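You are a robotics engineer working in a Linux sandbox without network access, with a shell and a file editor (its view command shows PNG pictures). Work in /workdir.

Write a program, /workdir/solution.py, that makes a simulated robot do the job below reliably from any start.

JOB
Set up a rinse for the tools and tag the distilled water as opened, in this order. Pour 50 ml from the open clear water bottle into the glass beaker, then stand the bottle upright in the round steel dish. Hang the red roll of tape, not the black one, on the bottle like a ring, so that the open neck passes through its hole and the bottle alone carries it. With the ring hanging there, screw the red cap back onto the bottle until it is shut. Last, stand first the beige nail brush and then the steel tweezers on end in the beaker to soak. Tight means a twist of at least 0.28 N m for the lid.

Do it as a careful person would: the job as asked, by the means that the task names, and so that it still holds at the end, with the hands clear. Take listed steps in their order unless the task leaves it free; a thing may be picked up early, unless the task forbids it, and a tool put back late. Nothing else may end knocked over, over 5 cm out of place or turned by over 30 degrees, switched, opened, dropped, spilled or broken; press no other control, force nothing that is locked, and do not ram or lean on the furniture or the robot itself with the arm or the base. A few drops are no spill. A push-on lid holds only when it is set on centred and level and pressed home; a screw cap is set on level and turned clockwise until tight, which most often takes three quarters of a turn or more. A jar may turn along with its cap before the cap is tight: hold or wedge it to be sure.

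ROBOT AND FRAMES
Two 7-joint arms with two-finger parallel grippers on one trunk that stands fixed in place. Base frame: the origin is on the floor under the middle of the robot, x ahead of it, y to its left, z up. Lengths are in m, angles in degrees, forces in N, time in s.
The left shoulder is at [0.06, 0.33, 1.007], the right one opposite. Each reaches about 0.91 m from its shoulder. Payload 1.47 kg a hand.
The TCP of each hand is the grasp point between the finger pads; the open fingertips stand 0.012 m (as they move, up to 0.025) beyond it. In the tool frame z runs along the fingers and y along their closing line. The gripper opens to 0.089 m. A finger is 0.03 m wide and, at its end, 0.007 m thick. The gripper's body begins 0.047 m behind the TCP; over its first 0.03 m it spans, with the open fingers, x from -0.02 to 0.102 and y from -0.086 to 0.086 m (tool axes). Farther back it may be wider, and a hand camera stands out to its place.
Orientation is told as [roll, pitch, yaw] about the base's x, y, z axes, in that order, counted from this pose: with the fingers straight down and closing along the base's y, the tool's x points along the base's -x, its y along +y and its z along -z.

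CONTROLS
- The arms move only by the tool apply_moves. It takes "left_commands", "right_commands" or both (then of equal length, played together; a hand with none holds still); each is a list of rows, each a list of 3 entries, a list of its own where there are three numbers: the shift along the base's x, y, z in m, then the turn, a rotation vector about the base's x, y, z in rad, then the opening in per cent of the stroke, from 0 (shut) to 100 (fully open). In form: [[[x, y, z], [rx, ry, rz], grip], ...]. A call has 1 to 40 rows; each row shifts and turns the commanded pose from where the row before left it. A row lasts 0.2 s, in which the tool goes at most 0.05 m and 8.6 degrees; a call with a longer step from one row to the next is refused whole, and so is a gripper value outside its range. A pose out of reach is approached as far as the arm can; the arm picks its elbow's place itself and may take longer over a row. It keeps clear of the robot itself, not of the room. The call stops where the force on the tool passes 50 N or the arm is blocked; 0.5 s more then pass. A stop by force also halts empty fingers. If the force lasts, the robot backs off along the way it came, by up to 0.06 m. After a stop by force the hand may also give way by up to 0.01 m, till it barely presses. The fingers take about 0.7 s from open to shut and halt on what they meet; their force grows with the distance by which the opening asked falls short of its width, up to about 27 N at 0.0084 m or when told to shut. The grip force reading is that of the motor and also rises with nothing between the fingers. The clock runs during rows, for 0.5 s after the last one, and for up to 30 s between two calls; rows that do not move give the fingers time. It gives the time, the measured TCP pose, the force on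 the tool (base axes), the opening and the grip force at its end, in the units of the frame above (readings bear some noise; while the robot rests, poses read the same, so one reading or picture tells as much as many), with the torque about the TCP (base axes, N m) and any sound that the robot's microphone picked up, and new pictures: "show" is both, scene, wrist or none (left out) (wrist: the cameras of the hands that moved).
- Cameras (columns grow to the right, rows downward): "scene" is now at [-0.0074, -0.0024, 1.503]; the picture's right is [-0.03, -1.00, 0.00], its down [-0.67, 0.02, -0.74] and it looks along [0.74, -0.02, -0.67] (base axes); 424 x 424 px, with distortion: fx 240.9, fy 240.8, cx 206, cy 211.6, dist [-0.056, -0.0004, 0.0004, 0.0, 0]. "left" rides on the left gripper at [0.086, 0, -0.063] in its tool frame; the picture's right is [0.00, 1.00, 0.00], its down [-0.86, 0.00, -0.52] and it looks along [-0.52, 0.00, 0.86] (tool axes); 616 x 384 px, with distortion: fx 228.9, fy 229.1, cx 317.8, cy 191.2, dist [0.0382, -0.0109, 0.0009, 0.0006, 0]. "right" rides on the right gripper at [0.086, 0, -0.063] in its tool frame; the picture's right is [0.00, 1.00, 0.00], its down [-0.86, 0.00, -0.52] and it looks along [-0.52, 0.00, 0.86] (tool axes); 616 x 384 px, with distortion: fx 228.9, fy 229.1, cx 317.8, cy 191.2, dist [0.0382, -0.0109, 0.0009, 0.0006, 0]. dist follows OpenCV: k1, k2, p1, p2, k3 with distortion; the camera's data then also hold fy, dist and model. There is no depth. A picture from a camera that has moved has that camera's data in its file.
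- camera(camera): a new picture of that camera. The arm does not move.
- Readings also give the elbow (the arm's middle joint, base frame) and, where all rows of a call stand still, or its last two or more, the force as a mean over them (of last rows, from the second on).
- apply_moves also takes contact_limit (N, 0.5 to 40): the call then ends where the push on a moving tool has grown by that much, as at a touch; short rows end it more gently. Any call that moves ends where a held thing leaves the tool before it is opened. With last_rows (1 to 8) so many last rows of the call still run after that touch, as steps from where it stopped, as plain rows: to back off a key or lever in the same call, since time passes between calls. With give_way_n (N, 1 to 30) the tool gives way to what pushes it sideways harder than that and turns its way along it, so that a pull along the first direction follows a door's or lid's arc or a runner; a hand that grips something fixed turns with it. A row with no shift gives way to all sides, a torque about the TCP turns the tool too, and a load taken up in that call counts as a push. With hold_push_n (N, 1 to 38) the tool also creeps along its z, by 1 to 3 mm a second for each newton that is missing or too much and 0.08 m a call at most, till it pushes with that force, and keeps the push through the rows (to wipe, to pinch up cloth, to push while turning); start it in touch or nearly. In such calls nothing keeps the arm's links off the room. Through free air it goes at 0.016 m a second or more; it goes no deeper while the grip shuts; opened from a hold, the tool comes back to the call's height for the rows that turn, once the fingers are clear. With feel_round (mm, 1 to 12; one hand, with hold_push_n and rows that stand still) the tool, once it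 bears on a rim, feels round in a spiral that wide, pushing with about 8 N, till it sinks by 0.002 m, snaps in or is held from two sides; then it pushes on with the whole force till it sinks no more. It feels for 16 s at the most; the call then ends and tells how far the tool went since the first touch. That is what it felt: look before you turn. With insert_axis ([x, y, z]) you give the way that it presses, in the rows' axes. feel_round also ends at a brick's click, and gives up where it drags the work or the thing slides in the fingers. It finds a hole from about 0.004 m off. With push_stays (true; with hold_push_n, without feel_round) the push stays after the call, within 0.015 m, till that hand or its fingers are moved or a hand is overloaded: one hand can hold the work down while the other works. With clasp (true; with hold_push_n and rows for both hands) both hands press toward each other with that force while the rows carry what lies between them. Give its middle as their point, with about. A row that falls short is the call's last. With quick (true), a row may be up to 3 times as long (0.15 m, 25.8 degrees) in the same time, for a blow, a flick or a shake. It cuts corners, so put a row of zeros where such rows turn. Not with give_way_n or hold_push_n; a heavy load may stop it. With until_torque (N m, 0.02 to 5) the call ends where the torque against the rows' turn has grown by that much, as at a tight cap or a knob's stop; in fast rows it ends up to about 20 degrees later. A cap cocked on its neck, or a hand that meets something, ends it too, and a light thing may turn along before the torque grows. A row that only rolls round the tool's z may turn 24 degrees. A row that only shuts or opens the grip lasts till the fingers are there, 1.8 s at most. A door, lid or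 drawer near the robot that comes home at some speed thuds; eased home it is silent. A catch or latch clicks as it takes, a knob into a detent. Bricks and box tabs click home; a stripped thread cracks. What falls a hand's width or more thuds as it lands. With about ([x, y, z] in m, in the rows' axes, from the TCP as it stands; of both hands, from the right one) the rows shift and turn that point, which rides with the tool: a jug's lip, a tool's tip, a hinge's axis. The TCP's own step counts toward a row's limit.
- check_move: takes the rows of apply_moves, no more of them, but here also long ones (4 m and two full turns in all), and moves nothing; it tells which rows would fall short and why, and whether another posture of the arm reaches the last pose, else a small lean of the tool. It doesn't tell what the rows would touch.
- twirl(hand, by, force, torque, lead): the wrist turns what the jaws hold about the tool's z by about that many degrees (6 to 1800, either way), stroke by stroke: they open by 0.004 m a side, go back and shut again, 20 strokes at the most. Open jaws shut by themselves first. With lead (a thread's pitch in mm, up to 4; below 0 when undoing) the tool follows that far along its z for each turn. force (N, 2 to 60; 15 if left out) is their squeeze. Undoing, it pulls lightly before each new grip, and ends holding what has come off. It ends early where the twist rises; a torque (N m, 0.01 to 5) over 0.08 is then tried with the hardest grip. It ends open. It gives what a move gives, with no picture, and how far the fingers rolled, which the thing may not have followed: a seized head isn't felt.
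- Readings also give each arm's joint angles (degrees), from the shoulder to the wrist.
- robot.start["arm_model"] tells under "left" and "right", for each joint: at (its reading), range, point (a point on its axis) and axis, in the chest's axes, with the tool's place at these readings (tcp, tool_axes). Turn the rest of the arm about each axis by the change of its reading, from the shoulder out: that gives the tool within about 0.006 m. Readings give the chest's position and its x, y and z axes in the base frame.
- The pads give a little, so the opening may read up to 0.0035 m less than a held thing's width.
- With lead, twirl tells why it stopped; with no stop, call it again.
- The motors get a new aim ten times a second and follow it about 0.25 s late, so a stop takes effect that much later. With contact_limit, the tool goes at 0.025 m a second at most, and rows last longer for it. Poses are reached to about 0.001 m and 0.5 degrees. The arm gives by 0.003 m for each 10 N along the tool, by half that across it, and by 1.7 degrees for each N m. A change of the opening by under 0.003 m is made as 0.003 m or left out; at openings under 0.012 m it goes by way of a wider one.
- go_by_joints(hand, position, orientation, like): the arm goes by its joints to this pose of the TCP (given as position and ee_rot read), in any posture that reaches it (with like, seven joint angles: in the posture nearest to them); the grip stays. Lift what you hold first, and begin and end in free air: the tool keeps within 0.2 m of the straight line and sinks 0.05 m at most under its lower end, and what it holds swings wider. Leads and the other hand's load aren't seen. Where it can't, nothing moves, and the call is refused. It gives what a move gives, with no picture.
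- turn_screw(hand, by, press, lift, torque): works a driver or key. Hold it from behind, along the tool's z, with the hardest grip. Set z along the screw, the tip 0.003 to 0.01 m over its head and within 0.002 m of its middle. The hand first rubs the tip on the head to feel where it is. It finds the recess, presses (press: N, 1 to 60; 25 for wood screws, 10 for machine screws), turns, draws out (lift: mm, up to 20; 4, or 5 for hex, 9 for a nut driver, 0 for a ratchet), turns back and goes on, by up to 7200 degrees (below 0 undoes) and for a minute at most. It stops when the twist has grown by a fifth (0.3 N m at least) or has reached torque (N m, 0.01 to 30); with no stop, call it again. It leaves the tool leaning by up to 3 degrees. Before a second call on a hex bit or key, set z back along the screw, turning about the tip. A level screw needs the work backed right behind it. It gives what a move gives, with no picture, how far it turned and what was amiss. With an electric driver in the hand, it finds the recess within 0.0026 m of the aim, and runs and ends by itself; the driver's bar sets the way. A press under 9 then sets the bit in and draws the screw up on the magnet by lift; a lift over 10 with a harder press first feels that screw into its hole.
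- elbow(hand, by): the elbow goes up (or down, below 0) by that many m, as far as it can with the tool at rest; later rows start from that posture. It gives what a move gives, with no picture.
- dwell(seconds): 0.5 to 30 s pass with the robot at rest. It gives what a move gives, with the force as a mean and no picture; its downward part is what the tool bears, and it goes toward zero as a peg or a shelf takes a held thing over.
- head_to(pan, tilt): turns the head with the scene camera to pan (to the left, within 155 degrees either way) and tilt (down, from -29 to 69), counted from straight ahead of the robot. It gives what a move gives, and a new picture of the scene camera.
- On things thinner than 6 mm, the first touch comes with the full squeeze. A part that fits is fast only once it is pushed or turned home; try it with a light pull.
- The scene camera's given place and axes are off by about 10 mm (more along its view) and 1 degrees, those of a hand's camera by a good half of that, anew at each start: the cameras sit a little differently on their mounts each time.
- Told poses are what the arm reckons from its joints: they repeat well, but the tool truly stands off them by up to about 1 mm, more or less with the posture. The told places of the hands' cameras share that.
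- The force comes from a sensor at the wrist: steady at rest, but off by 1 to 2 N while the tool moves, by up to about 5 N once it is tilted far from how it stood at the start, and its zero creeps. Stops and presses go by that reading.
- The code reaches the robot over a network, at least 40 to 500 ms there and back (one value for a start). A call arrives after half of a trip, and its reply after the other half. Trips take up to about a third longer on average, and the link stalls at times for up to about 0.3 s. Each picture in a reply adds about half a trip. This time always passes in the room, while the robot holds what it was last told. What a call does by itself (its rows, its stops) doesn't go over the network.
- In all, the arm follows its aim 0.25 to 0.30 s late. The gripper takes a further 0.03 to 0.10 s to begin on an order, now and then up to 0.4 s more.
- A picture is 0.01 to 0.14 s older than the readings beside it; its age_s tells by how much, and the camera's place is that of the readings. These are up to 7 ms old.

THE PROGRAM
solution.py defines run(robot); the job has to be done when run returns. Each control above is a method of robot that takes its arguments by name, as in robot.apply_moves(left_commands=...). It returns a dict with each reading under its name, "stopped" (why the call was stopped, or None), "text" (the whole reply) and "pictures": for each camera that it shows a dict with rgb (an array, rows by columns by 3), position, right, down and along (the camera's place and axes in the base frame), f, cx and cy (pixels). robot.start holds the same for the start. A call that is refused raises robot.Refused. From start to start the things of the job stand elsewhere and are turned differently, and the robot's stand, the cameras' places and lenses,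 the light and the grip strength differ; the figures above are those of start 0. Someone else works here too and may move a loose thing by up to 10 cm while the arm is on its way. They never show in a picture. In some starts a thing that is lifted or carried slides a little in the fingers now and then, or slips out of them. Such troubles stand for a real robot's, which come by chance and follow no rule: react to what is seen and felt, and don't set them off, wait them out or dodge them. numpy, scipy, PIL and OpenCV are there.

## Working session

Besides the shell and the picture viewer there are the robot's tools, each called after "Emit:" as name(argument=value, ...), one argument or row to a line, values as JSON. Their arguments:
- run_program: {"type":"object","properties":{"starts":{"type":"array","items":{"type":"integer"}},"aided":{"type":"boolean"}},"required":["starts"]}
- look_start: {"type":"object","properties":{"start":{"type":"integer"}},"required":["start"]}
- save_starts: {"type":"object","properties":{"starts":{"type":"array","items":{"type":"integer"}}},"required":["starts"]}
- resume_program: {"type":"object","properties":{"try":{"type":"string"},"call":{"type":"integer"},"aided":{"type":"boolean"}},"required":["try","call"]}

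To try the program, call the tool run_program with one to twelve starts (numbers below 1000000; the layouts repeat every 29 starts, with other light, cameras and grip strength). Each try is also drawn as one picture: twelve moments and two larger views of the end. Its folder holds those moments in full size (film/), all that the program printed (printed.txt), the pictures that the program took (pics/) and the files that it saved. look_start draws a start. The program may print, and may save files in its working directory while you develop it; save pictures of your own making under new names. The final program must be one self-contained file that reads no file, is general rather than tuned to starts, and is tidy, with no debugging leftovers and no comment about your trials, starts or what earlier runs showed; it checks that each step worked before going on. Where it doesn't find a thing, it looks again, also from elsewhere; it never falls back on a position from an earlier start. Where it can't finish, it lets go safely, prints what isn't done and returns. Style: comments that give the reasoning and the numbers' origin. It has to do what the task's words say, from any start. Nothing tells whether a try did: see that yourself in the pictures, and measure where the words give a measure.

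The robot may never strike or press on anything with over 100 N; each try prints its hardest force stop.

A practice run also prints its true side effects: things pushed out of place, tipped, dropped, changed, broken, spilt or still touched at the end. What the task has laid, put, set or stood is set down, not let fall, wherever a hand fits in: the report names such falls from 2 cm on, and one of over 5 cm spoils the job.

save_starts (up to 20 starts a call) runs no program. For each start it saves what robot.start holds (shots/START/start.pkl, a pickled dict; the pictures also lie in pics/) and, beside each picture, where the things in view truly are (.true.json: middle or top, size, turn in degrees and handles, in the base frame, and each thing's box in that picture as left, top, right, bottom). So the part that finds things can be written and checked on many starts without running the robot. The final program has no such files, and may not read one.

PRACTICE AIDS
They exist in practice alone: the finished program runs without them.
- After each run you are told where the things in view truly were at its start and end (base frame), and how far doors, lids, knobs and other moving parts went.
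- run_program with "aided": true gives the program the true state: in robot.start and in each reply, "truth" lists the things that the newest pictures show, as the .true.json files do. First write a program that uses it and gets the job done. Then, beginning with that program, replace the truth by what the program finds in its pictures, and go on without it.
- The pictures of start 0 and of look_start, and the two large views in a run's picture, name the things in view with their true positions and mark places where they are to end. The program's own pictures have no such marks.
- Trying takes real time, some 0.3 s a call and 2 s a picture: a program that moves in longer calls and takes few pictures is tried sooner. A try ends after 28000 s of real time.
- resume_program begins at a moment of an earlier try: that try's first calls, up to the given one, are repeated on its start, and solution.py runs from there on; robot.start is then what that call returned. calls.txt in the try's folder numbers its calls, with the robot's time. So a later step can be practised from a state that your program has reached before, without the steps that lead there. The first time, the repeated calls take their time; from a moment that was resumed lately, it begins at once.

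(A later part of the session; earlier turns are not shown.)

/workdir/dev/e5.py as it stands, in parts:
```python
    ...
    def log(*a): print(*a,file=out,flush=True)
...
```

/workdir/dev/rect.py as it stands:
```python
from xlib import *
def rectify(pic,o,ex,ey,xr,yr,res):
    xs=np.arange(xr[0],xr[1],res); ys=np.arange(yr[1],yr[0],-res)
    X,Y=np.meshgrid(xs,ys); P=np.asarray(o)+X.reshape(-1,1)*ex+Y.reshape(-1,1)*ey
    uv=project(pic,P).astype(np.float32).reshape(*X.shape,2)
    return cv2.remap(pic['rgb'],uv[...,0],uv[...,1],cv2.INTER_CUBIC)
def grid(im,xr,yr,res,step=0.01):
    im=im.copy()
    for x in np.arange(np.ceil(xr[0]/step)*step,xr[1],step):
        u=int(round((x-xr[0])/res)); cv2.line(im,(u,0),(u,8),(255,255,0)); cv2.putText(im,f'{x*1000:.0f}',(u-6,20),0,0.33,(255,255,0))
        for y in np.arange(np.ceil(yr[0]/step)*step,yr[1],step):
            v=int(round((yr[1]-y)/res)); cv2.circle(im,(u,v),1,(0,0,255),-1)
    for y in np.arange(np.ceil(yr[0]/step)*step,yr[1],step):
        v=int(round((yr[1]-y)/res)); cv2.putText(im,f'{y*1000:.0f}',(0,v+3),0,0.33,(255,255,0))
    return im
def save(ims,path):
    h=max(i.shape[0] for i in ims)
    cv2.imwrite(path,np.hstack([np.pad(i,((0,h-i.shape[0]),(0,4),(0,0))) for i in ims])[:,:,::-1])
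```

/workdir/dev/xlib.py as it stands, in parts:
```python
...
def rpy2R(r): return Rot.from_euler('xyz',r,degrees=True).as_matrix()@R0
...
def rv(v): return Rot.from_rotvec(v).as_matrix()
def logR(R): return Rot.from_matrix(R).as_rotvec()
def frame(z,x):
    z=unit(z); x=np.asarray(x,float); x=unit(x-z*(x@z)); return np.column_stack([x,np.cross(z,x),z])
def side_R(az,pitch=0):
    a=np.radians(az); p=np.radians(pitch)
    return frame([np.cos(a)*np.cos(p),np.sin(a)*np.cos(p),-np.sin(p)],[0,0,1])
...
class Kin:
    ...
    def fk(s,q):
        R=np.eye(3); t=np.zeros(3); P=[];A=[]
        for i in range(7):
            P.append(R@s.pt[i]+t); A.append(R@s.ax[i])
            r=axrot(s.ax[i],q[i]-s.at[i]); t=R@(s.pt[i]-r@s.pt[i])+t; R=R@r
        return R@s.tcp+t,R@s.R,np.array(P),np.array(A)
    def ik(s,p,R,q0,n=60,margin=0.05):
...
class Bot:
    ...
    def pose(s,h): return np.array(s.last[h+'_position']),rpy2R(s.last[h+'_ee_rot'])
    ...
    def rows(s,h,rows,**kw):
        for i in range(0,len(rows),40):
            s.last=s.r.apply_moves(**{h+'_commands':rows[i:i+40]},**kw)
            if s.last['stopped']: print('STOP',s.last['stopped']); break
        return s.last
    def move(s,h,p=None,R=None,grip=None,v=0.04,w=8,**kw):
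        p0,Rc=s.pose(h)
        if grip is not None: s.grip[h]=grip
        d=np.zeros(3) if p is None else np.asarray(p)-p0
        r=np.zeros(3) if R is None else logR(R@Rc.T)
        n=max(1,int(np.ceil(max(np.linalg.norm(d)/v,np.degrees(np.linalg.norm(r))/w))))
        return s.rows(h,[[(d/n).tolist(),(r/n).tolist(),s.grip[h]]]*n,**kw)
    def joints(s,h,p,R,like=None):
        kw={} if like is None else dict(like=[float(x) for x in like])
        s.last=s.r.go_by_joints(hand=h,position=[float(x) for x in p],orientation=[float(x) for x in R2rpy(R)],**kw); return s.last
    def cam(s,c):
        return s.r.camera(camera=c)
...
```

View /workdir/v/a.png

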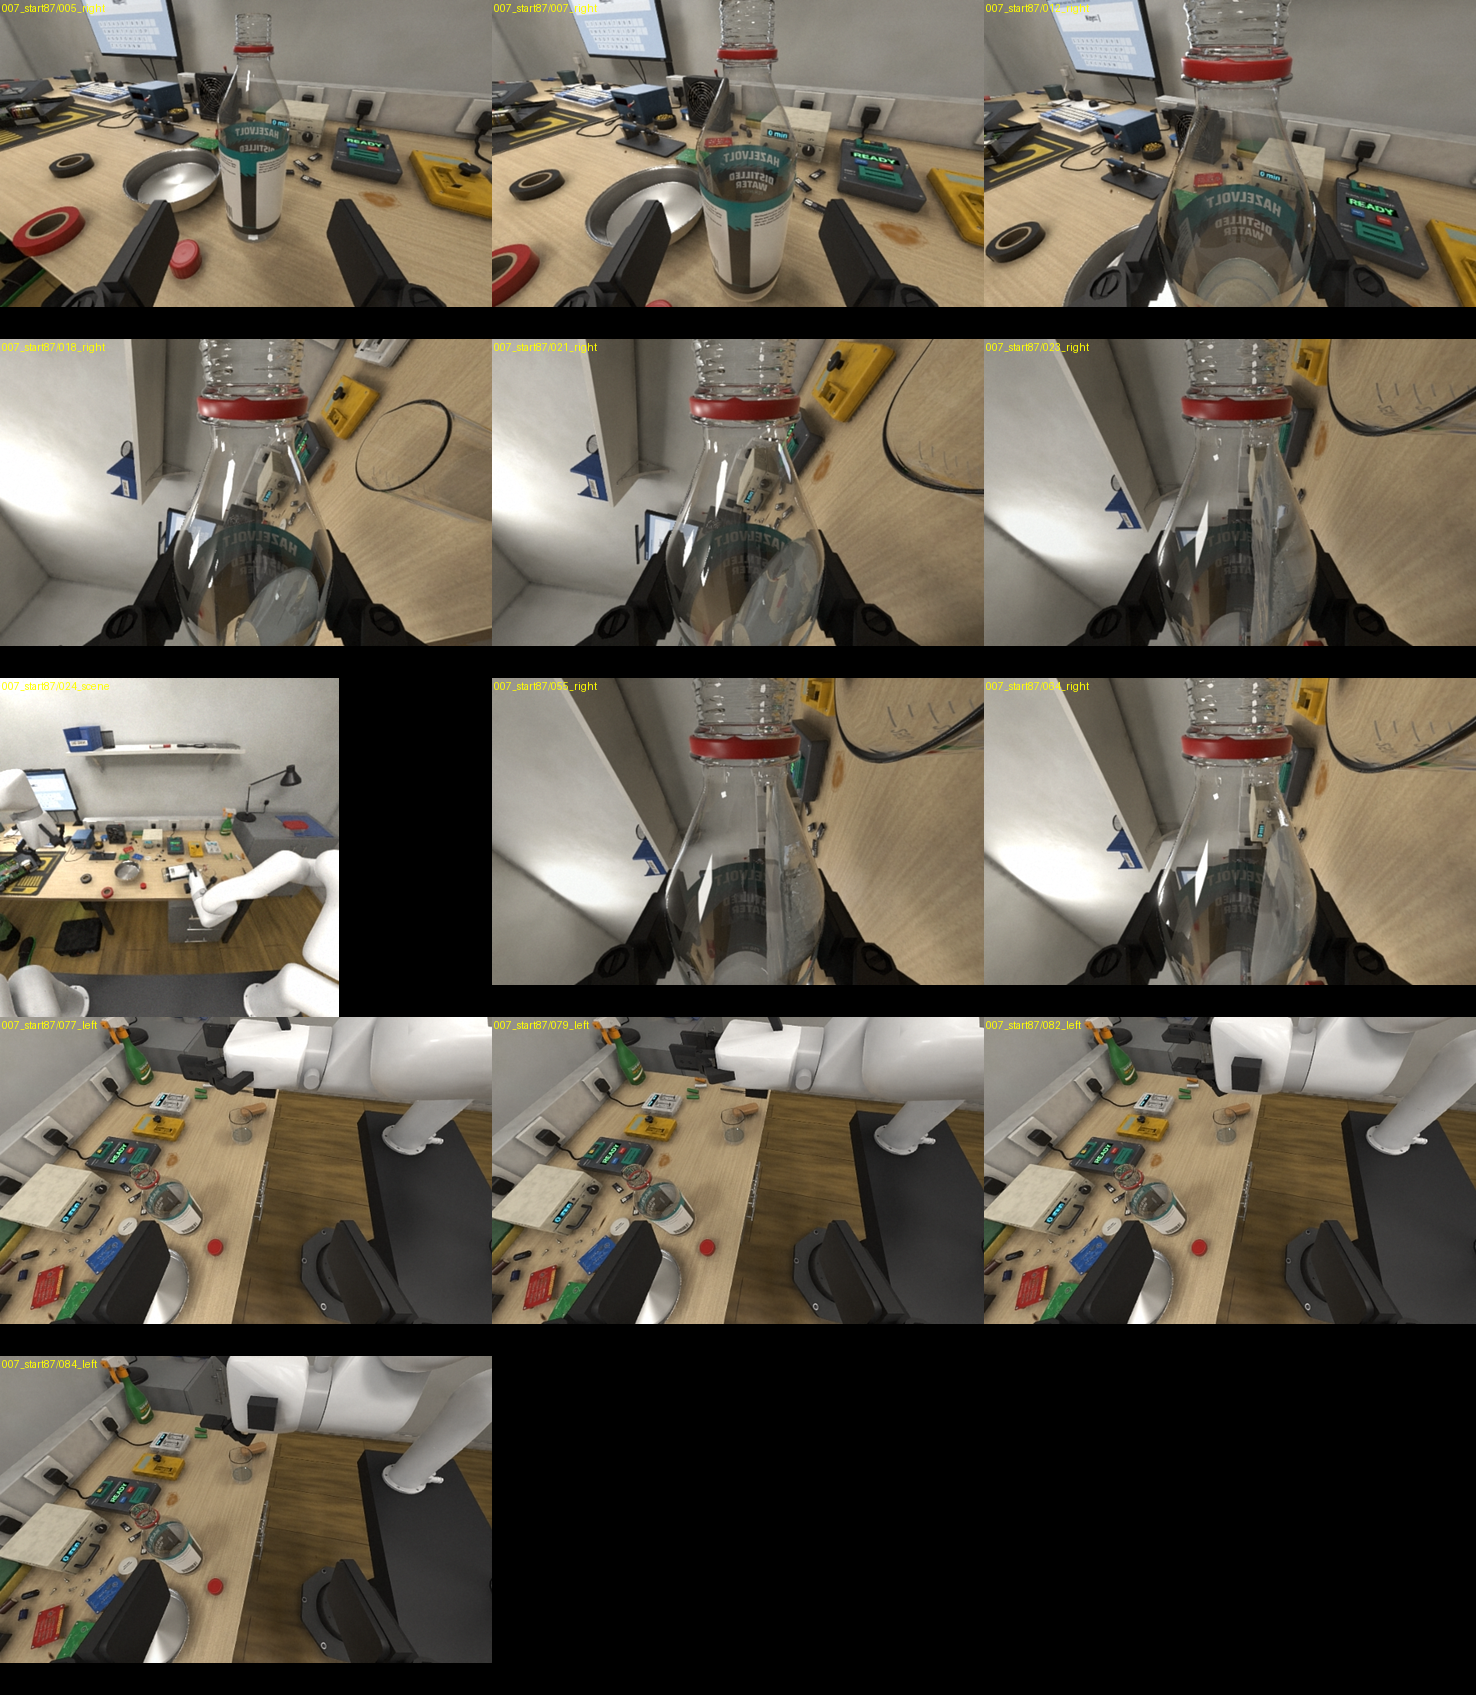

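```bash
cd /workdir; df -h . | tail -1; python - <<'E'
import pickle,numpy as np,sys
sys.path.insert(0,'dev')
from xlib import *
np.set_printoptions(precision=4,suppress=True,linewidth=160)
s=pickle.load(open('shots/0/start.pkl','rb'))
print(s.keys())
for h in('right','left'):
    m=s['arm_model'][h]
    print(h,m['at'],m['range'])
    k=Kin(s,h); p,R,P,A=k.fk(np.zeros(7)); print(np.c_[P,A]); print(p); print(R)
E
cat runs/007_start58/calls.txt | head -60 | cut -c1-200; ls runs/007_start58 runs/007_start58/film
```

```text
/dev/vda        252G  1.7G   80G   3% /
dict_keys(['stopped', 'text', 't', 'left_position', 'left_ee_rot', 'left_ft_force', 'left_torque', 'left_gripper_width', 'left_finger_force', 'left_joint angles', 'left_elbow', 'right_position', 'right_ee_rot', 'right_ft_force', 'right_torque', 'right_gripper_width', 'right_finger_force', 'right_joint angles', 'right_elbow', 'chest position', 'chest axes', 'head pan, tilt', 'pictures', 'arm_model'])
right [66.51, -28.56, -24.99, 100.4, -12.09, 105.52, -139.15] [[-175.0, 175.0], [-116.0, 118.0], [-175.0, 175.0], [-3.0, 181.0], [-175.0, 175.0], [-95.0, 178.0], [-175.0, 175.0]]
[[ 0.0599 -0.3301  1.007   0.      0.      1.    ]
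 [ 0.0599 -0.3301  1.007   0.0002  1.      0.    ]
 [ 0.0599 -0.3302  1.3    -0.0001  0.      1.    ]
 [ 0.1124 -0.3302  1.3     0.0002  1.      0.    ]
 [ 0.0349 -0.3301  1.6425 -0.      0.      1.    ]
 [ 0.0349 -0.3301  1.6425  0.0002  1.     -0.0001]
 [-0.0411 -0.3301  1.7395  0.      0.0001  1.    ]]
[-0.0412 -0.33    1.8893]
[[-1.     -0.0002  0.    ]
 [ 0.0002 -1.      0.0001]
 [ 0.      0.0001  1.    ]]
left [51.23, -20.36, -15.02, 96.64, -5.36, 103.06, -144.2] [[-175.0, 175.0], [-116.0, 118.0], [-175.0, 175.0], [-3.0, 181.0], [-175.0, 175.0], [-95.0, 178.0], [-175.0, 175.0]]
[[ 0.0601  0.3299  1.007   0.      0.     -1.    ]
 [ 0.0601  0.3299  1.007   0.0002  1.      0.    ]
 [ 0.0601  0.3299  1.3    -0.0001 -0.     -1.    ]
 [ 0.1126  0.3299  1.2999  0.0002  1.     -0.0001]
 [ 0.0351  0.3299  1.6424  0.     -0.0001 -1.    ]
 [ 0.0351  0.3299  1.6424  0.0001  1.     -0.0001]
 [-0.0409  0.33    1.7393  0.0001 -0.     -1.    ]]
[-0.041   0.33    1.8891]
[[-1.     -0.0001 -0.0001]
 [ 0.0001 -1.      0.    ]
 [-0.0001  0.      1.    ]]
1 2.4 s apply_moves
2 5.0 s go_by_joints
3 6.8 s apply_moves
4 7.0 s camera
5 8.9 s apply_moves
6 9.1 s camera
7 11.1 s apply_moves
8 11.3 s camera
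9 13.8 s apply_moves
10 14.0 s camera
11 17.0 s go_by_joints
12 18.3 s apply_moves
13 18.5 s camera
14 21.3 s go_by_joints
15 21.5 s camera
16 25.7 s apply_moves
17 28.4 s apply_moves
18 28.6 s camera
19 28.9 s camera
20 30.1 s apply_moves
21 30.4 s camera
22 32.3 s apply_moves
23 34.0 s apply_moves
24 34.2 s camera
25 36.9 s go_by_joints
26 38.6 s apply_moves
27 38.8 s camera
28 40.3 s apply_moves
29 40.5 s camera
30 42.1 s apply_moves
31 43.3 s apply_moves
32 43.5 s camera
33 45.9 s apply_moves
34 46.0 s camera
35 50.5 s go_by_joints
36 52.0 s apply_moves
37 52.3 s camera
38 52.6 s camera
39 58.2 s apply_moves
40 58.5 s camera
41 58.8 s camera
42 60.2 s apply_moves
43 61.8 s apply_moves
44 62.9 s apply_moves
45 63.1 s camera
runs/007_start58:
calls.txt
film
film.png
log.txt
pics
printed.txt
solution.py

runs/007_start58/film:
00_0s.png
01_5s.png
02_11s.png
03_17s.png
04_26s.png
05_32s.png
06_32s.png
07_39s.png
08_46s.png
09_52s.png
10_58s.png
11_63s.png
```

```bash
cd /workdir; cat > dev/e6.py <<'E'
import os
def solve(k,p,R,n=40,prev=None,pick=None):
    rng=np.random.default_rng(0); best=None
    for i in range(n):
        q=k.ik(np.asarray(p,float),R,prev if (i==0 and prev is not None) else rng.uniform(k.rng[:,0],k.rng[:,1])*0.7,n=40,margin=0.15)
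        if q is None: continue
        _,_,P,_=k.fk(q)
        if P[3,2]<1.0 or P[5,2]<0.85: continue
        c=np.abs(q-prev).max()
        if best is None or c<best[0]: best=(c,q)
    return None if best is None else best[1]
def run(robot):
    mode=int(os.getcwd().split('start')[-1])//29
    b=Bot(robot); L=[]; rng=np.random.default_rng(mode)
    def rec(tag,extra=None): L.append((tag,{k:v for k,v in b.last.items()},extra))
    def go(h,p,R,like=None):
        q=solve(b.kin[h],p,R,prev=b.q(h) if like is None else np.radians(like)); b.joints(h,p,R,like=np.degrees(q)); rec('go',q)
    rec('start')
    try:
        if mode==0:
            go('right',[0.6,-0.12,1.2],side_R(0),like=[119,20,-81,133,-160,43,-170])
            a=np.radians(31)
            go('left',[0.5,0.16,1.15],frame([0,-np.cos(a),np.sin(a)],[0,0,1]))
            for roll in (0,90):
                b.move('right',[0.6,-0.12,1.2],rv([np.radians(roll),0,0])@side_R(0))
                for g in (100,40,0):
                    b.move('right',grip=g,show='both'); p=b.cam('left'); rec('shape',p)
            r=robot.check_move(right_commands=[[[0.05,0,0],[0,0,0],100],[[0.0,0,0],[0,0,0.5],100]]); print(r)
            r=robot.check_move(right_commands=[[[0.5,0,0],[0,0,0],100],[[0.0,0,0],[3,0,0],100]]); print(r)
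        else:
            b.move('left',[0.35,0.5,1.2],rpy2R([0,0,60]))
            base={1:(rpy2R([0,0,-40]),None),2:(rv([0.6,0,0])@side_R(15),[119,20,-81,133,-160,43,-170]),3:(side_R(10),[70,60,-54,130,28,-70,66])}[mode]
            c=np.array([0.55,-0.22,1.14])
            go('right',c,base[0],like=base[1])
            for i in range(14):
                p=c+rng.uniform(-1,1,3)*[0.08,0.15,0.05]; R=rv(rng.uniform(-1,1,3)*0.45)@base[0]
                p0,Rc=b.pose('right'); d=p-p0; r=logR(R@Rc.T); n=int(np.ceil(max(np.linalg.norm(d)/0.04,np.degrees(np.linalg.norm(r))/7)))
                if i%3==2: n*=2
                b.rows('right',[[(d/n).tolist(),(r/n).tolist(),100]]*n); rec('rows',(d,r,n))
                if i%5==4: b.rows('right',[[[0,0,0],[0,0,0],100]]*8); rec('rows',(d*0,r*0,8))
    finally:
        pickle.dump(L,open('log.pkl','wb'))
E
cat dev/xlib.py dev/e6.py > solution.py
```

```text
(no output)
```

Emit:
run_program(
  starts=[0,29,58,87],
  aided=true,
)

```text
start 0: the program crashed; ended at 5 s after 2 calls; force stops 0; side effects: none; picture: runs/008_start0/film.png
truly, at the start (base frame, m): distilled water bottle middle [0.656, 0.072, 0.871], turned 106.0 degrees; lab beaker middle [0.59, -0.234, 0.797], turned 161.0 degrees; parts dish top [0.665, 0.22, 0.764], turned -90.0 degrees; insulating tape middle [0.529, 0.31, 0.759], turned -80.0 degrees; nail brush middle [0.573, -0.352, 0.767], turned -148.0 degrees; beaker top [0.588, -0.233, 0.754], turned 161.0 degrees; tweezers middle [0.646, -0.481, 0.754], turned 177.0 degrees
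truly, at the end (base frame, m): distilled water bottle middle [0.656, 0.072, 0.871], turned 106.0 degrees; lab beaker middle [0.59, -0.234, 0.797], turned 161.0 degrees; parts dish top [0.665, 0.22, 0.764], turned -90.0 degrees; insulating tape middle [0.529, 0.31, 0.759], turned -80.0 degrees; nail brush middle [0.573, -0.352, 0.767], turned -148.0 degrees; beaker top [0.588, -0.233, 0.754], turned 161.0 degrees; tweezers middle [0.646, -0.481, 0.754], turned 177.0 degrees
Traceback (most recent call last):
  File "solution.py", line 112, in run
    go('left',[0.5,0.16,1.15],frame([0,-np.cos(a),np.sin(a)],[0,0,1]))
    ~~^^^^^^^^^^^^^^^^^^^^^^^^^^^^^^^^^^^^^^^^^^^^^^^^^^^^^^^^^^^^^^^^
  File "solution.py", line 106, in go
    q=solve(b.kin[h],p,R,prev=b.q(h) if like is None else np.radians(like)); b.joints(h,p,R,like=np.degrees(q)); rec('go',q)
                                                                             ~~~~~~~~^^^^^^^^^^^^^^^^^^^^^^^^^^
  File "solution.py", line 67, in joints
    s.last=s.r.go_by_joints(hand=h,position=[float(x) for x in p],orientation=[float(x) for x in R2rpy(R)],**kw); return s.last
           ~~~~~~~~~~~~~~~~^^^^^^^^^^^^^^^^^^^^^^^^^^^^^^^^^^^^^^^^^^^^^^^^^^^^^^^^^^^^^^^^^^^^^^^^^^^^^^^^^^^^^
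Refused: it found no way there; nothing moved

start 29: the program ran to its end; ended at 39 s after 18 calls; force stops 0; side effects: none; picture: runs/008_start29/film.png
truly, at the start (base frame, m): distilled water bottle middle [0.656, 0.072, 0.871], turned 106.0 degrees; lab beaker middle [0.59, -0.234, 0.797], turned 161.0 degrees; parts dish top [0.665, 0.22, 0.764], turned -90.0 degrees; insulating tape middle [0.529, 0.31, 0.759], turned -80.0 degrees; nail brush middle [0.573, -0.352, 0.767], turned -148.0 degrees; beaker top [0.588, -0.233, 0.754], turned 161.0 degrees; tweezers middle [0.646, -0.481, 0.754], turned 177.0 degrees
truly, at the end (base frame, m): distilled water bottle middle [0.656, 0.072, 0.871], turned 106.0 degrees; lab beaker middle [0.59, -0.234, 0.797], turned 161.0 degrees; parts dish top [0.665, 0.22, 0.764], turned -90.0 degrees; insulating tape middle [0.529, 0.31, 0.759], turned -80.0 degrees; nail brush middle [0.573, -0.352, 0.767], turned -148.0 degrees; beaker top [0.588, -0.233, 0.754], turned 161.0 degrees; tweezers middle [0.646, -0.481, 0.754], turned 177.0 degrees; tester dial middle [0.878, -0.226, 0.788], turned to 0.0 degrees (shut 0.0, open 180.0); copy socket lever middle [0.867, -0.104, 0.804], turned to 0.0 degrees (shut 0.0, open 80.0)
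truly, parts that move: copy socket jaw slides from 0 (shut) to 5 (open) mm: 0 at the start, 0 to 0 on the way, 0 at the end; tester dial turns from 0 (shut) to 180 (open) degrees: 0 at the start, 0 to 0 on the way, 0 at the end; copy socket lever turns from 0 (shut) to 80 (open) degrees: 0 at the start, 0 to 0 on the way, 0 at the end

start 58: the program ran to its end; ended at 45 s after 18 calls; force stops 0; side effects: none; picture: runs/008_start58/film.png
truly, at the start (base frame, m): distilled water bottle middle [0.656, 0.072, 0.871], turned 106.0 degrees; lab beaker middle [0.59, -0.234, 0.797], turned 161.0 degrees; parts dish top [0.665, 0.22, 0.764], turned -90.0 degrees; insulating tape middle [0.529, 0.31, 0.759], turned -80.0 degrees; nail brush middle [0.573, -0.352, 0.767], turned -148.0 degrees; beaker top [0.588, -0.233, 0.754], turned 161.0 degrees; tweezers middle [0.646, -0.481, 0.754], turned 177.0 degrees
truly, at the end (base frame, m): distilled water bottle middle [0.656, 0.072, 0.871], turned 106.0 degrees; lab beaker middle [0.59, -0.234, 0.797], turned 161.0 degrees; parts dish top [0.665, 0.22, 0.764], turned -90.0 degrees; insulating tape middle [0.529, 0.31, 0.759], turned -80.0 degrees; nail brush middle [0.573, -0.352, 0.767], turned -148.0 degrees; beaker top [0.588, -0.233, 0.754], turned 161.0 degrees; tweezers middle [0.646, -0.481, 0.754], turned 177.0 degrees; tester bay spring middle [0.816, -0.19, 0.784], slid to -0.0 (shut 0.0, open 0.004); first charger bay spring middle [0.846, -0.314, 0.784], slid to -0.0 (shut 0.0, open 0.004); tester dial middle [0.878, -0.226, 0.788], turned to 0.0 degrees (shut 0.0, open 180.0); second charger bay spring middle [0.846, -0.356, 0.784], slid to -0.0 (shut 0.0, open 0.004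); copy socket jaw middle [0.869, -0.073, 0.79], slid to 0.0 (shut 0.0, open 0.005); battery tester middle [0.875, -0.212, 0.769], turned -90.0 degrees; memory chip middle [0.779, 0.011, 0.753], turned -102.0 degrees; rechargeable battery middle [0.798, -0.406, 0.757], turned -81.0 degrees
truly, parts that move: tester dial turns from 0 (shut) to 180 (open) degrees: 0 at the start, 0 to 0 on the way, 0 at the end; copy socket jaw slides from 0 (shut) to 5 (open) mm: 0 at the start, 0 to 0 on the way, 0 at the end; tester bay spring slides from 0 (shut) to 4 (open) mm: -0 at the start, -0 to -0 on the way, -0 at the end; first charger bay spring slides from 0 (shut) to 4 (open) mm: -0 at the start, -0 to -0 on the way, -0 at the end; second charger bay spring slides from 0 (shut) to 4 (open) mm: -0 at the start, -0 to -0 on the way, -0 at the end

start 87: the program ran to its end; ended at 42 s after 18 calls; force stops 0; side effects: none; picture: runs/008_start87/film.png
truly, at the start (base frame, m): distilled water bottle middle [0.656, 0.072, 0.871], turned 106.0 degrees; lab beaker middle [0.59, -0.234, 0.797], turned 161.0 degrees; parts dish top [0.665, 0.22, 0.764], turned -90.0 degrees; insulating tape middle [0.529, 0.31, 0.759], turned -80.0 degrees; nail brush middle [0.573, -0.352, 0.767], turned -148.0 degrees; beaker top [0.588, -0.233, 0.754], turned 161.0 degrees; tweezers middle [0.646, -0.481, 0.754], turned 177.0 degrees
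truly, at the end (base frame, m): distilled water bottle middle [0.656, 0.072, 0.871], turned 106.0 degrees; lab beaker middle [0.59, -0.234, 0.797], turned 161.0 degrees; parts dish top [0.665, 0.22, 0.764], turned -90.0 degrees; insulating tape middle [0.529, 0.31, 0.759], turned -80.0 degrees; nail brush middle [0.573, -0.352, 0.767], turned -148.0 degrees; beaker top [0.588, -0.233, 0.754], turned 161.0 degrees; tweezers middle [0.646, -0.481, 0.754], turned 177.0 degrees; lid middle [0.57, 0.12, 0.761], turned -90.0 degrees
truly, parts that move: tester dial turns from 0 (shut) to 180 (open) degrees: 0 at the start, 0 to 0 on the way, 0 at the end; copy socket jaw slides from 0 (shut) to 5 (open) mm: 0 at the start, 0 to 0 on the way, 0 at the end; write button slides from 0 (shut) to 3 (open) mm: -0 at the start, -0 to -0 on the way, -0 at the end; check button slides from 0 (shut) to 3 (open) mm: -0 at the start, -0 to -0 on the way, -0 at the end
```

```bash
cd /workdir/dev; cat > t8.py <<'E'
from xlib import *
np.set_printoptions(precision=1,suppress=True,linewidth=170)
for n in (29,58,87):
    L=pickle.load(open(f'../runs/008_start{n}/log.pkl','rb')); k=Kin(L[0][1],'right')
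    for (t0,a,_),(tag,b,ex) in zip(L[1:],L[2:]):
        q=np.radians(a['right_joint angles']); q1=np.radians(b['right_joint angles']); d,r,m=ex
        p0,R0_,_,_=k.fk(q); p1,R1,_,_=k.fk(q1); r=logR(R1@R0_.T)
        for s in np.linspace(0,1,21)[1:]:
            qq=k.ik(p0+(p1-p0)*s,rv(r*s)@R0_,q,margin=0.0)
            if qq is not None: q=qq
        pp,RR,P,A=k.fk(q1); J=np.vstack([np.cross(A,pp-P).T,A.T]); N=np.linalg.svd(J)[2][-1]; N*=np.sign(N[0])
        print(n,m,round(b['t']-a['t']-m*0.2,1),np.degrees(q1),'dev',np.degrees((q1-q)@N).round(1),'N',(N*10),'elb',np.array(b['right_elbow'])*100,(b['stopped'] or '')[:40])
E
python t8.py
```

```text
29 4 0.7 [  47.6   -1.1  -27.2  102.5   19.2   61.5 -122. ] dev -2.4 N [ 7.1 -0.1 -7.   0.  -0.2 -0.   0.1] elb [ 10.5 -31.6 130.1] 
29 8 0.6 [  25.4   45.1  -28.6   23.3    4.8  125.4 -136.2] dev -2.2 N [ 1.   1.6 -7.4 -2.1  5.8  1.1 -1.6] elb [ 28.8 -25.  118.1] 
29 10 0.6 [ 63.   -8.8 -31.9 104.6 -18.1  69.2 -99.8] dev 9.3 N [ 7.3 -0.7 -6.5 -0.1 -1.5  0.4  1. ] elb [  8.4 -34.3 130.3] 
29 6 0.7 [  62.    -8.1  -45.6   91.1  -17.    94.4 -149.6] dev 3.0 N [ 7.5 -1.1 -6.3 -0.1 -1.4  0.4  1.1] elb [  9.1 -35.2 130.2] 
29 5 1.4 [  58.7   14.1  -43.2   80.2   -3.5   72.9 -145.7] dev -2.9 N [ 5.8  1.3 -7.4  0.   2.7 -0.1 -1.6] elb [ 14.7 -25.6 128.2] 
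29 8 1.4 [  58.7   14.2  -43.1   80.3   -3.5   72.8 -145.6] dev -0.1 N [ 5.8  1.3 -7.4  0.   2.7 -0.1 -1.6] elb [ 14.7 -25.6 128.2] 
29 10 0.6 [  26.5   20.4  -47.3   64.9   26.   111.7 -175.1] dev 0.3 N [ 4.7  1.9 -7.8 -0.3  3.   1.1 -1.9] elb [ 19.9 -30.4 126.9] 
29 6 0.8 [  60.9    3.3  -35.1   86.8  -17.9  103.7 -134.8] dev -2.1 N [ 6.9  0.3 -7.3  0.   0.4 -0.1 -0.4] elb [ 11.5 -29.2 129.7] 
29 4 0.6 [  41.    15.9  -48.    67.7   12.3  102.1 -156.5] dev 4.0 N [ 5.2  1.6 -7.8 -0.1  2.7  0.5 -1.7] elb [ 17.2 -28.5 127.9] 
29 10 0.6 [  59.5  -17.   -32.1  106.8   -0.7   67.9 -128.8] dev 0.9 N [ 7.3 -1.3 -5.7 -0.  -2.8  0.   2.1] elb [  6.2 -38.1 130. ] 
29 6 0.7 [  22.1   25.6  -54.9   56.4   34.8  131.4 -155.5] dev -2.4 N [ 3.5  2.4 -7.9 -0.5  3.4  1.7 -2.3] elb [ 21.9 -31.2 125.8] 
29 8 0.6 [  21.7   25.9  -54.8   56.1   34.9  131.7 -155.3] dev -0.1 N [ 3.5  2.4 -7.9 -0.5  3.4  1.7 -2.3] elb [ 22.  -31.2 125.7] 
29 2 0.6 [  29.2   25.7  -61.8   62.1   29.6  123.7 -150.2] dev 3.5 N [ 3.3  2.9 -7.7 -0.5  3.6  1.6 -2.6] elb [ 21.3 -29.7 126. ] 
29 12 0.7 [  59.9  -25.5  -38.1  112.5   -0.4   62.1 -117.9] dev -1.1 N [ 6.7 -2.3 -4.5 -0.  -4.3  0.   3.2] elb [  4.3 -42.3 128.9] 
29 9 0.7 [  35.5   43.6  -46.8   33.3    5.   116.4 -162.9] dev -2.1 N [ 2.   1.5 -7.7 -0.1  5.5  0.2 -2. ] elb [ 26.8 -22.9 119.4] 
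29 6 -0.2 [  29.3   48.7  -43.5   20.5    6.4  122.7 -161.4] dev -2.4 N [ 1.4  0.7 -7.7  0.4  6.  -0.  -1.5] elb [ 29.2 -24.2 117.2] 
58 4 0.9 [-45.4 -50.5  32.3 152.1 121.3  55.9 -90.2] dev 0.4 N [ 6.4  3.3 -3.9 -0.6 -1.  -4.8 -2.9] elb [ -5.9 -17.  122.8] 
58 6 0.8 [-47.4 -56.7  47.9 159.  173.   34.2 -93.2] dev 0.8 N [ 4.   3.8 -4.3 -0.2  2.  -0.6 -6.9] elb [ -6.4 -13.8 119.7] 
58 10 0.7 [-24.3 -34.2  41.3 139.2 133.4  19.9 -68.7] dev -2.4 N [ 5.4  3.  -4.2 -1.   2.4 -3.  -5.3] elb [ -4.6 -24.4 127.1] 
58 4 0.8 [-27.9 -33.3  15.6 148.2 110.1  46.1 -74.7] dev 0.5 N [ 7.2  1.2 -5.6 -0.3 -0.8 -3.6 -1.5] elb [ -3.8 -26.2 128. ] 
58 8 0.5 [-57.1 -90.6  74.5 149.5 174.9  33.8 -53.1] dev -74.3 N [ 1.5  5.6 -1.2 -0.2  2.4 -0.5 -7.7] elb [ -5.7  -5.6 101.8] 
58 8 0.7 [-57.  -90.7  74.6 149.1 175.1  32.9 -53.2] dev 0.3 N [ 1.5  5.5 -1.2 -0.2  2.5 -0.5 -7.7] elb [ -5.7  -5.6 101.7] 
58 6 0.8 [-47.6 -78.6  71.  136.  155.8  11.9 -33.8] dev -13.6 N [ 0.9  3.3 -0.8 -0.8  4.9 -1.4 -7.8] elb [ -9.5  -8.7 108.2] 
58 4 0.9 [-53.5 -57.4  53.8 139.5 120.4  40.7 -48. ] dev 2.0 N [ 4.6  5.6 -1.2 -0.8 -0.6 -5.5 -3.8] elb [ -4.3 -12.  119.1] 
58 5 0.8 [-73.6 -80.3  72.7 132.6 163.8  27.2 -64.3] dev 0.6 N [ 1.5  5.2 -0.  -0.5  3.  -1.5 -7.7] elb [  2.7  -4.1 107.2] 
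58 12 1.0 [-72.1 -49.6  30.2 149.5 102.7  84.7 -63.8] dev -0.3 N [ 6.6  3.  -3.6 -0.2 -2.3 -5.3 -1. ] elb [  2.6 -13.7 123.1] 
58 8 2.8 [ 175.5  -25.5 -120.3  131.1   42.3  -94.9    5.4] dev 222.4 N [ 4.7  3.8 -6.3  0.6  2.2  2.6  3.5] elb [ 21.3 -29.7 126. ] 
58 8 0.7 [ 175.4  -25.4 -120.2  131.1   42.4  -94.8    5.3] dev 0.8 N [ 4.7  3.8 -6.3  0.6  2.2  2.6  3.5] elb [ 21.3 -29.7 126. ] 
58 8 0.8 [ 121.9  -17.  -144.   145.2  -60.   -93.8   17.8] dev -13.7 N [ 6.6  1.3 -6.9 -0.3  0.9 -1.9  1.3] elb [ 15.3 -42.1 127.5] 
58 12 0.7 [ 116.7    2.8 -129.2  157.1  -45.5  -85.2   58.6] dev -10.3 N [ 7.1 -0.4 -7.   0.1 -0.1  0.3 -0.4] elb [ 10.5 -32.9 130.1] 
58 7 1.0 [ 128.7   34.8 -124.5  141.8  -23.5  -17.6   85.5] dev 3.0 N [ 1.5 -0.9  0.5  0.7  7.1  0.3 -6.8] elb [  0.4 -19.2 126.5] 
58 5 0.9 [ 125.2    7.3 -132.2  142.3  -52.2  -45.6   69. ] dev -0.7 N [ 7.2 -0.9 -6.7  0.3  0.5  0.9 -1.3] elb [  9.  -30.6 130.2] 
87 4 0.7 [  82.8   64.6 -105.3  163.2   -0.6  -93.9   71.4] dev 0.6 N [ 2.  -6.6  1.2  0.  -0.5  0.1 -7.1] elb [ 14.3  -8.  114.5] 
87 5 0.7 [  70.5   58.1 -113.   146.2  -34.1  -89.3   54.7] dev 16.1 N [ 3.3 -6.1  0.6  0.8 -1.7  3.4 -6. ] elb [ 18.5 -12.2 117.9] 
87 14 0.7 [ 95.7  47.  -96.9 152.5  -1.2 -79.8  70.5] dev 6.4 N [ 1.1 -6.6  1.8  0.   0.5  0.1 -7.2] elb [  9.1 -11.6 121.2] 
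87 4 0.6 [ 79.6  54.4 -80.5 150.6  15.2 -75.2  71.9] dev 0.5 N [ 1.4  6.2 -3.3  0.4 -0.8  1.5  6.8] elb [ 15.5 -10.  117.1] 
87 4 0.7 [ 68.7  64.6 -78.3 131.4  17.2 -89.9  69.8] dev -0.6 N [ 1.5  5.9 -4.   0.5  2.3  1.6  6.3] elb [ 20.6  -9.8 112.3] 
87 8 0.7 [ 68.7  64.5 -78.3 131.4  17.2 -89.9  69.8] dev -0.1 N [ 1.5  5.9 -4.   0.5  2.3  1.6  6.3] elb [ 20.6  -9.8 112.3] 
87 10 0.6 [  45.3  117.7 -119.3  149.8   20.8  -94.9  151.9] dev -102.8 N [ 3.3 -5.5  3.8 -0.5 -1.7 -1.9 -6.2] elb [ 28.3 -16.9  89.4] 
87 7 -0.5 [  45.9  117.9 -119.5  149.7   20.5  -94.6  151.4] dev 0.2 N [ 3.3 -5.4  3.8 -0.5 -1.6 -1.9 -6.2] elb [ 28.2 -16.7  89.3] 
87 7 0.8 [  86.1   89.  -132.7  112.1  -83.7  -62.4  171.6] dev 38.5 N [ 4.2 -4.5  3.6  0.2 -3.9  5.7 -0.9] elb [ 11.8  -4.1 104.8] 
87 10 0.7 [  70.6   90.5 -128.1  131.3  -49.6  -74.1  106.4] dev 0.4 N [ 4.2 -5.   3.   1.  -1.6  4.5 -5. ] elb [ 19.7  -6.7 103.7] 
87 3 0.7 [  70.9   89.7 -124.8  135.9  -43.   -69.4  112.3] dev 0.1 N [ 3.9 -5.2  2.8  1.  -0.5  4.  -5.7] elb [ 19.7  -6.7 103.8] 
87 8 0.7 [  70.9   89.7 -124.8  135.9  -42.9  -69.4  112.3] dev -0.0 N [ 3.9 -5.2  2.8  1.  -0.5  4.  -5.7] elb [ 19.7  -6.7 103.8] 
87 5 0.6 [  92.    86.8 -141.9  123.7  -86.9  -71.9  151.1] dev 0.4 N [ 5.2 -4.   2.6  0.1 -3.7  6.  -0.4] elb [  8.2  -3.9 106.5] 
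87 14 0.7 [ 37.7  23.6 -73.8 115.2 -63.  -82.8  68.3] dev -27.4 N [ 3.2  4.8 -5.9 -0.6  2.9 -4.1  2.6] elb [ 19.4 -29.  127. ] 
87 8 0.8 [ 85.4  53.1 -59.7 130.2  50.5 -68.5  10. ] dev -12.9 N [ 3.8  4.8 -4.9  0.9  1.   4.   4.5] elb [ 12.5  -8.4 116.2] 
87 6 0.7 [ 133.9   18.1 -117.2  158.4  -14.   -61.    12.9] dev -1.8 N [ 6.2 -3.6 -4.4  0.3  2.2  0.9 -4.8] elb [  4.6 -24.9 129.3] 
```

```bash
cd /workdir; python - <<'E'
s=open('dev/e6.py').read()
s=s.replace("go('left',[0.5,0.16,1.15],frame([0,-np.cos(a),np.sin(a)],[0,0,1]))","go('left',[0.47,0.17,1.3],frame([0.2,-1,-0.3],[0,0,1]))").replace("[0.6,-0.12,1.2]","[0.62,-0.08,1.14]").replace("for roll in (0,90)","for roll in (45,135)").replace("for g in (100,40,0)","for g in (100,40)").replace(",show='both'","")
open('dev/e6.py','w').write(s)
E
cat dev/xlib.py dev/e6.py > solution.py
```

```text
(no output)
```

Emit:
run_program(
  starts=[0],
  aided=true,
)

```text
start 0: the program ran to its end; ended at 17 s after 14 calls; force stops 0; side effects: none; picture: runs/009_start0/film.png
truly, at the start (base frame, m): distilled water bottle middle [0.656, 0.072, 0.871], turned 106.0 degrees; lab beaker middle [0.59, -0.234, 0.797], turned 161.0 degrees; parts dish top [0.665, 0.22, 0.764], turned -90.0 degrees; insulating tape middle [0.529, 0.31, 0.759], turned -80.0 degrees; nail brush middle [0.573, -0.352, 0.767], turned -148.0 degrees; beaker top [0.588, -0.233, 0.754], turned 161.0 degrees; tweezers middle [0.646, -0.481, 0.754], turned 177.0 degrees
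truly, at the end (base frame, m): distilled water bottle middle [0.656, 0.072, 0.871], turned 106.0 degrees; lab beaker middle [0.59, -0.234, 0.797], turned 161.0 degrees; parts dish top [0.665, 0.22, 0.764], turned -90.0 degrees; insulating tape middle [0.529, 0.31, 0.759], turned -80.0 degrees; nail brush middle [0.573, -0.352, 0.767], turned -148.0 degrees; lid middle [0.57, 0.12, 0.761], turned -90.0 degrees; copy socket jaw middle [0.869, -0.073, 0.79], slid to 0.0 (shut 0.0, open 0.005); write button middle [0.896, -0.089, 0.784], slid to -0.0 (shut 0.0, open 0.003)
truly, parts that move: copy socket jaw slides from 0 (shut) to 5 (open) mm: 0 at the start, 0 to 0 on the way, 0 at the end; write button slides from 0 (shut) to 3 (open) mm: -0 at the start, -0 to -0 on the way, -0 at the end
ntre': [0.57, 0.12, 0.761], 'size': [0.035, 0.035, 0.022], 'yaw': -90.0, 'tilt': 0, 'foot_top_z': [0.75, 0.772]}, {'name': 'copy socket jaw', 'centre': [0.869, -0.073, 0.79], 'moves': 'slides', 'axis': [-1.0, 0.0, 0.0], 'now': 0.0, 'shut_open': [0.0, 0.005]}, {'name': 'memory chip', 'centre': [0.784, 0.062, 0.753], 'size': [0.036, 0.015, 0.007], 'yaw': -66.0, 'tilt': 0, 'foot_top_z': [0.75, 0.757]}, {'name': 'write button', 'centre': [0.896, -0.089, 0.784], 'moves': 'slides', 'axis': [0.0, 0.0, -1.0], 'now': -0.0, 'shut_open': [0.0, 0.003]}], 'pictures': {}}
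{'stopped': None, 'text': 'right hand would fall short: row 1, 2 (row 1: joint 1 at its end (1 is at the shoulder); short by 0.209 m and 0.0 degrees; no clear posture reaches the last pose from here)', 'right hand would fall short': 'row 1, 2 (row 1: joint 1 at its end (1 is at the shoulder); short by 0.209 m and 0.0 degrees; no clear posture reaches the last pose from here)', 'truth': [{'name': 'distilled water bottle', 'centre': [0.656, 0.072, 0.871], 'size': [0.076, 0.076, 0.243], 'yaw': 106.0, 'tilt': 0, 'foot_top_z': [0.75, 0.993]}, {'name': 'lab beaker', 'centre': [0.59, -0.234, 0.797], 'size': [0.075, 0.071, 0.095], 'yaw': 161.0, 'tilt': 0, 'foot_top_z': [0.75, 0.845]}, {'name': 'parts dish', 'top': [0.665, 0.22, 0.764], 'size': [0.094, 0.094], 'yaw': -90.0}, {'name': 'insulating tape', 'centre': [0.529, 0.31, 0.759], 'size': [0.062, 0.062, 0.019], 'yaw': -80.0, 'tilt': 0, 'foot_top_z': [0.75, 0.769]}, {'name': 'nail brush', 'centre': [0.573, -0.352, 0.767], 'size': [0.095, 0.036, 0.034], 'yaw': -148.0, 'tilt': 0, 'foot_top_z': [0.75, 0.784]}, {'name': 'tweezers', 'centre': [0.646, -0.481, 0.754], 'size': [0.12, 0.011, 0.009], 'yaw': 177.0, 'tilt': 0, 'foot_top_z': [0.75, 0.759]}, {'name': 'memory chip', 'centre': [0.779, 0.011, 0.753], 'size': [0.036, 0.015, 0.007], 'yaw': -102.0, 'tilt': 0, 'foot_top_z': [0.75, 0.757]}, {'name': 'lid', 'centre': [0.57, 0.12, 0.761], 'size': [0.035, 0.035, 0.022], 'yaw': -90.0, 'tilt': 0, 'foot_top_z': [0.75, 0.772]}, {'name': 'copy socket jaw', 'centre': [0.869, -0.073, 0.79], 'moves': 'slides', 'axis': [-1.0, 0.0, 0.0], 'now': 0.0, 'shut_open': [0.0, 0.005]}, {'name': 'memory chip', 'centre': [0.784, 0.062, 0.753], 'size': [0.036, 0.015, 0.007], 'yaw': -66.0, 'tilt': 0, 'foot_top_z': [0.75, 0.757]}, {'name': 'write button', 'centre':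 [0.896, -0.089, 0.784], 'moves': 'slides', 'axis': [0.0, 0.0, -1.0], 'now': -0.0, 'shut_open': [0.0, 0.003]}], 'pictures': {}}
```

```bash
cd /workdir/dev; grep -o "'text': '[^']*'" ../runs/009_start0/printed.txt | cut -c1-300; cat > t9.py <<'E'
from rect import *
L=pickle.load(open('../runs/009_start0/log.pkl','rb')); ims=[]
for tag,r,ex in L:
    if tag!='shape': continue
    pic=ex['pictures']['left']; p=np.array(r['right_position']); R=rpy2R(r['right_ee_rot'])
    c=R.T@(pic['position']-p); print(c, r['right_gripper_width'])
    ax=0 if abs(c[0])<abs(c[1]) else 1
    xr=(-0.36,0.04); yr=(-0.13,0.13)
    ims.append(grid(rectify(pic,p,R[:,2],R[:,ax],xr,yr,0.0005),xr,yr,0.0005,0.02))
cv2.imwrite('../v/a.png',np.vstack([np.hstack(ims[:2]),np.hstack(ims[2:])])[:,:,::-1])
E
python t9.py
```

```text
'text': 'every row is in reach'
'text': 'right hand would fall short: row 1, 2 (row 1: joint 1 at its end (1 is at the shoulder); short by 0.209 m and 0.0 degrees; no clear posture reaches the last pose from here)'
[-0.0175884  -0.38655672 -0.15660147] 0.089
[-0.01751769 -0.38662743 -0.15660147] 0.0355
[-0.38649728  0.01696565 -0.15620351] 0.089
[-0.38678087  0.01710707 -0.15640246] 0.0355
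```

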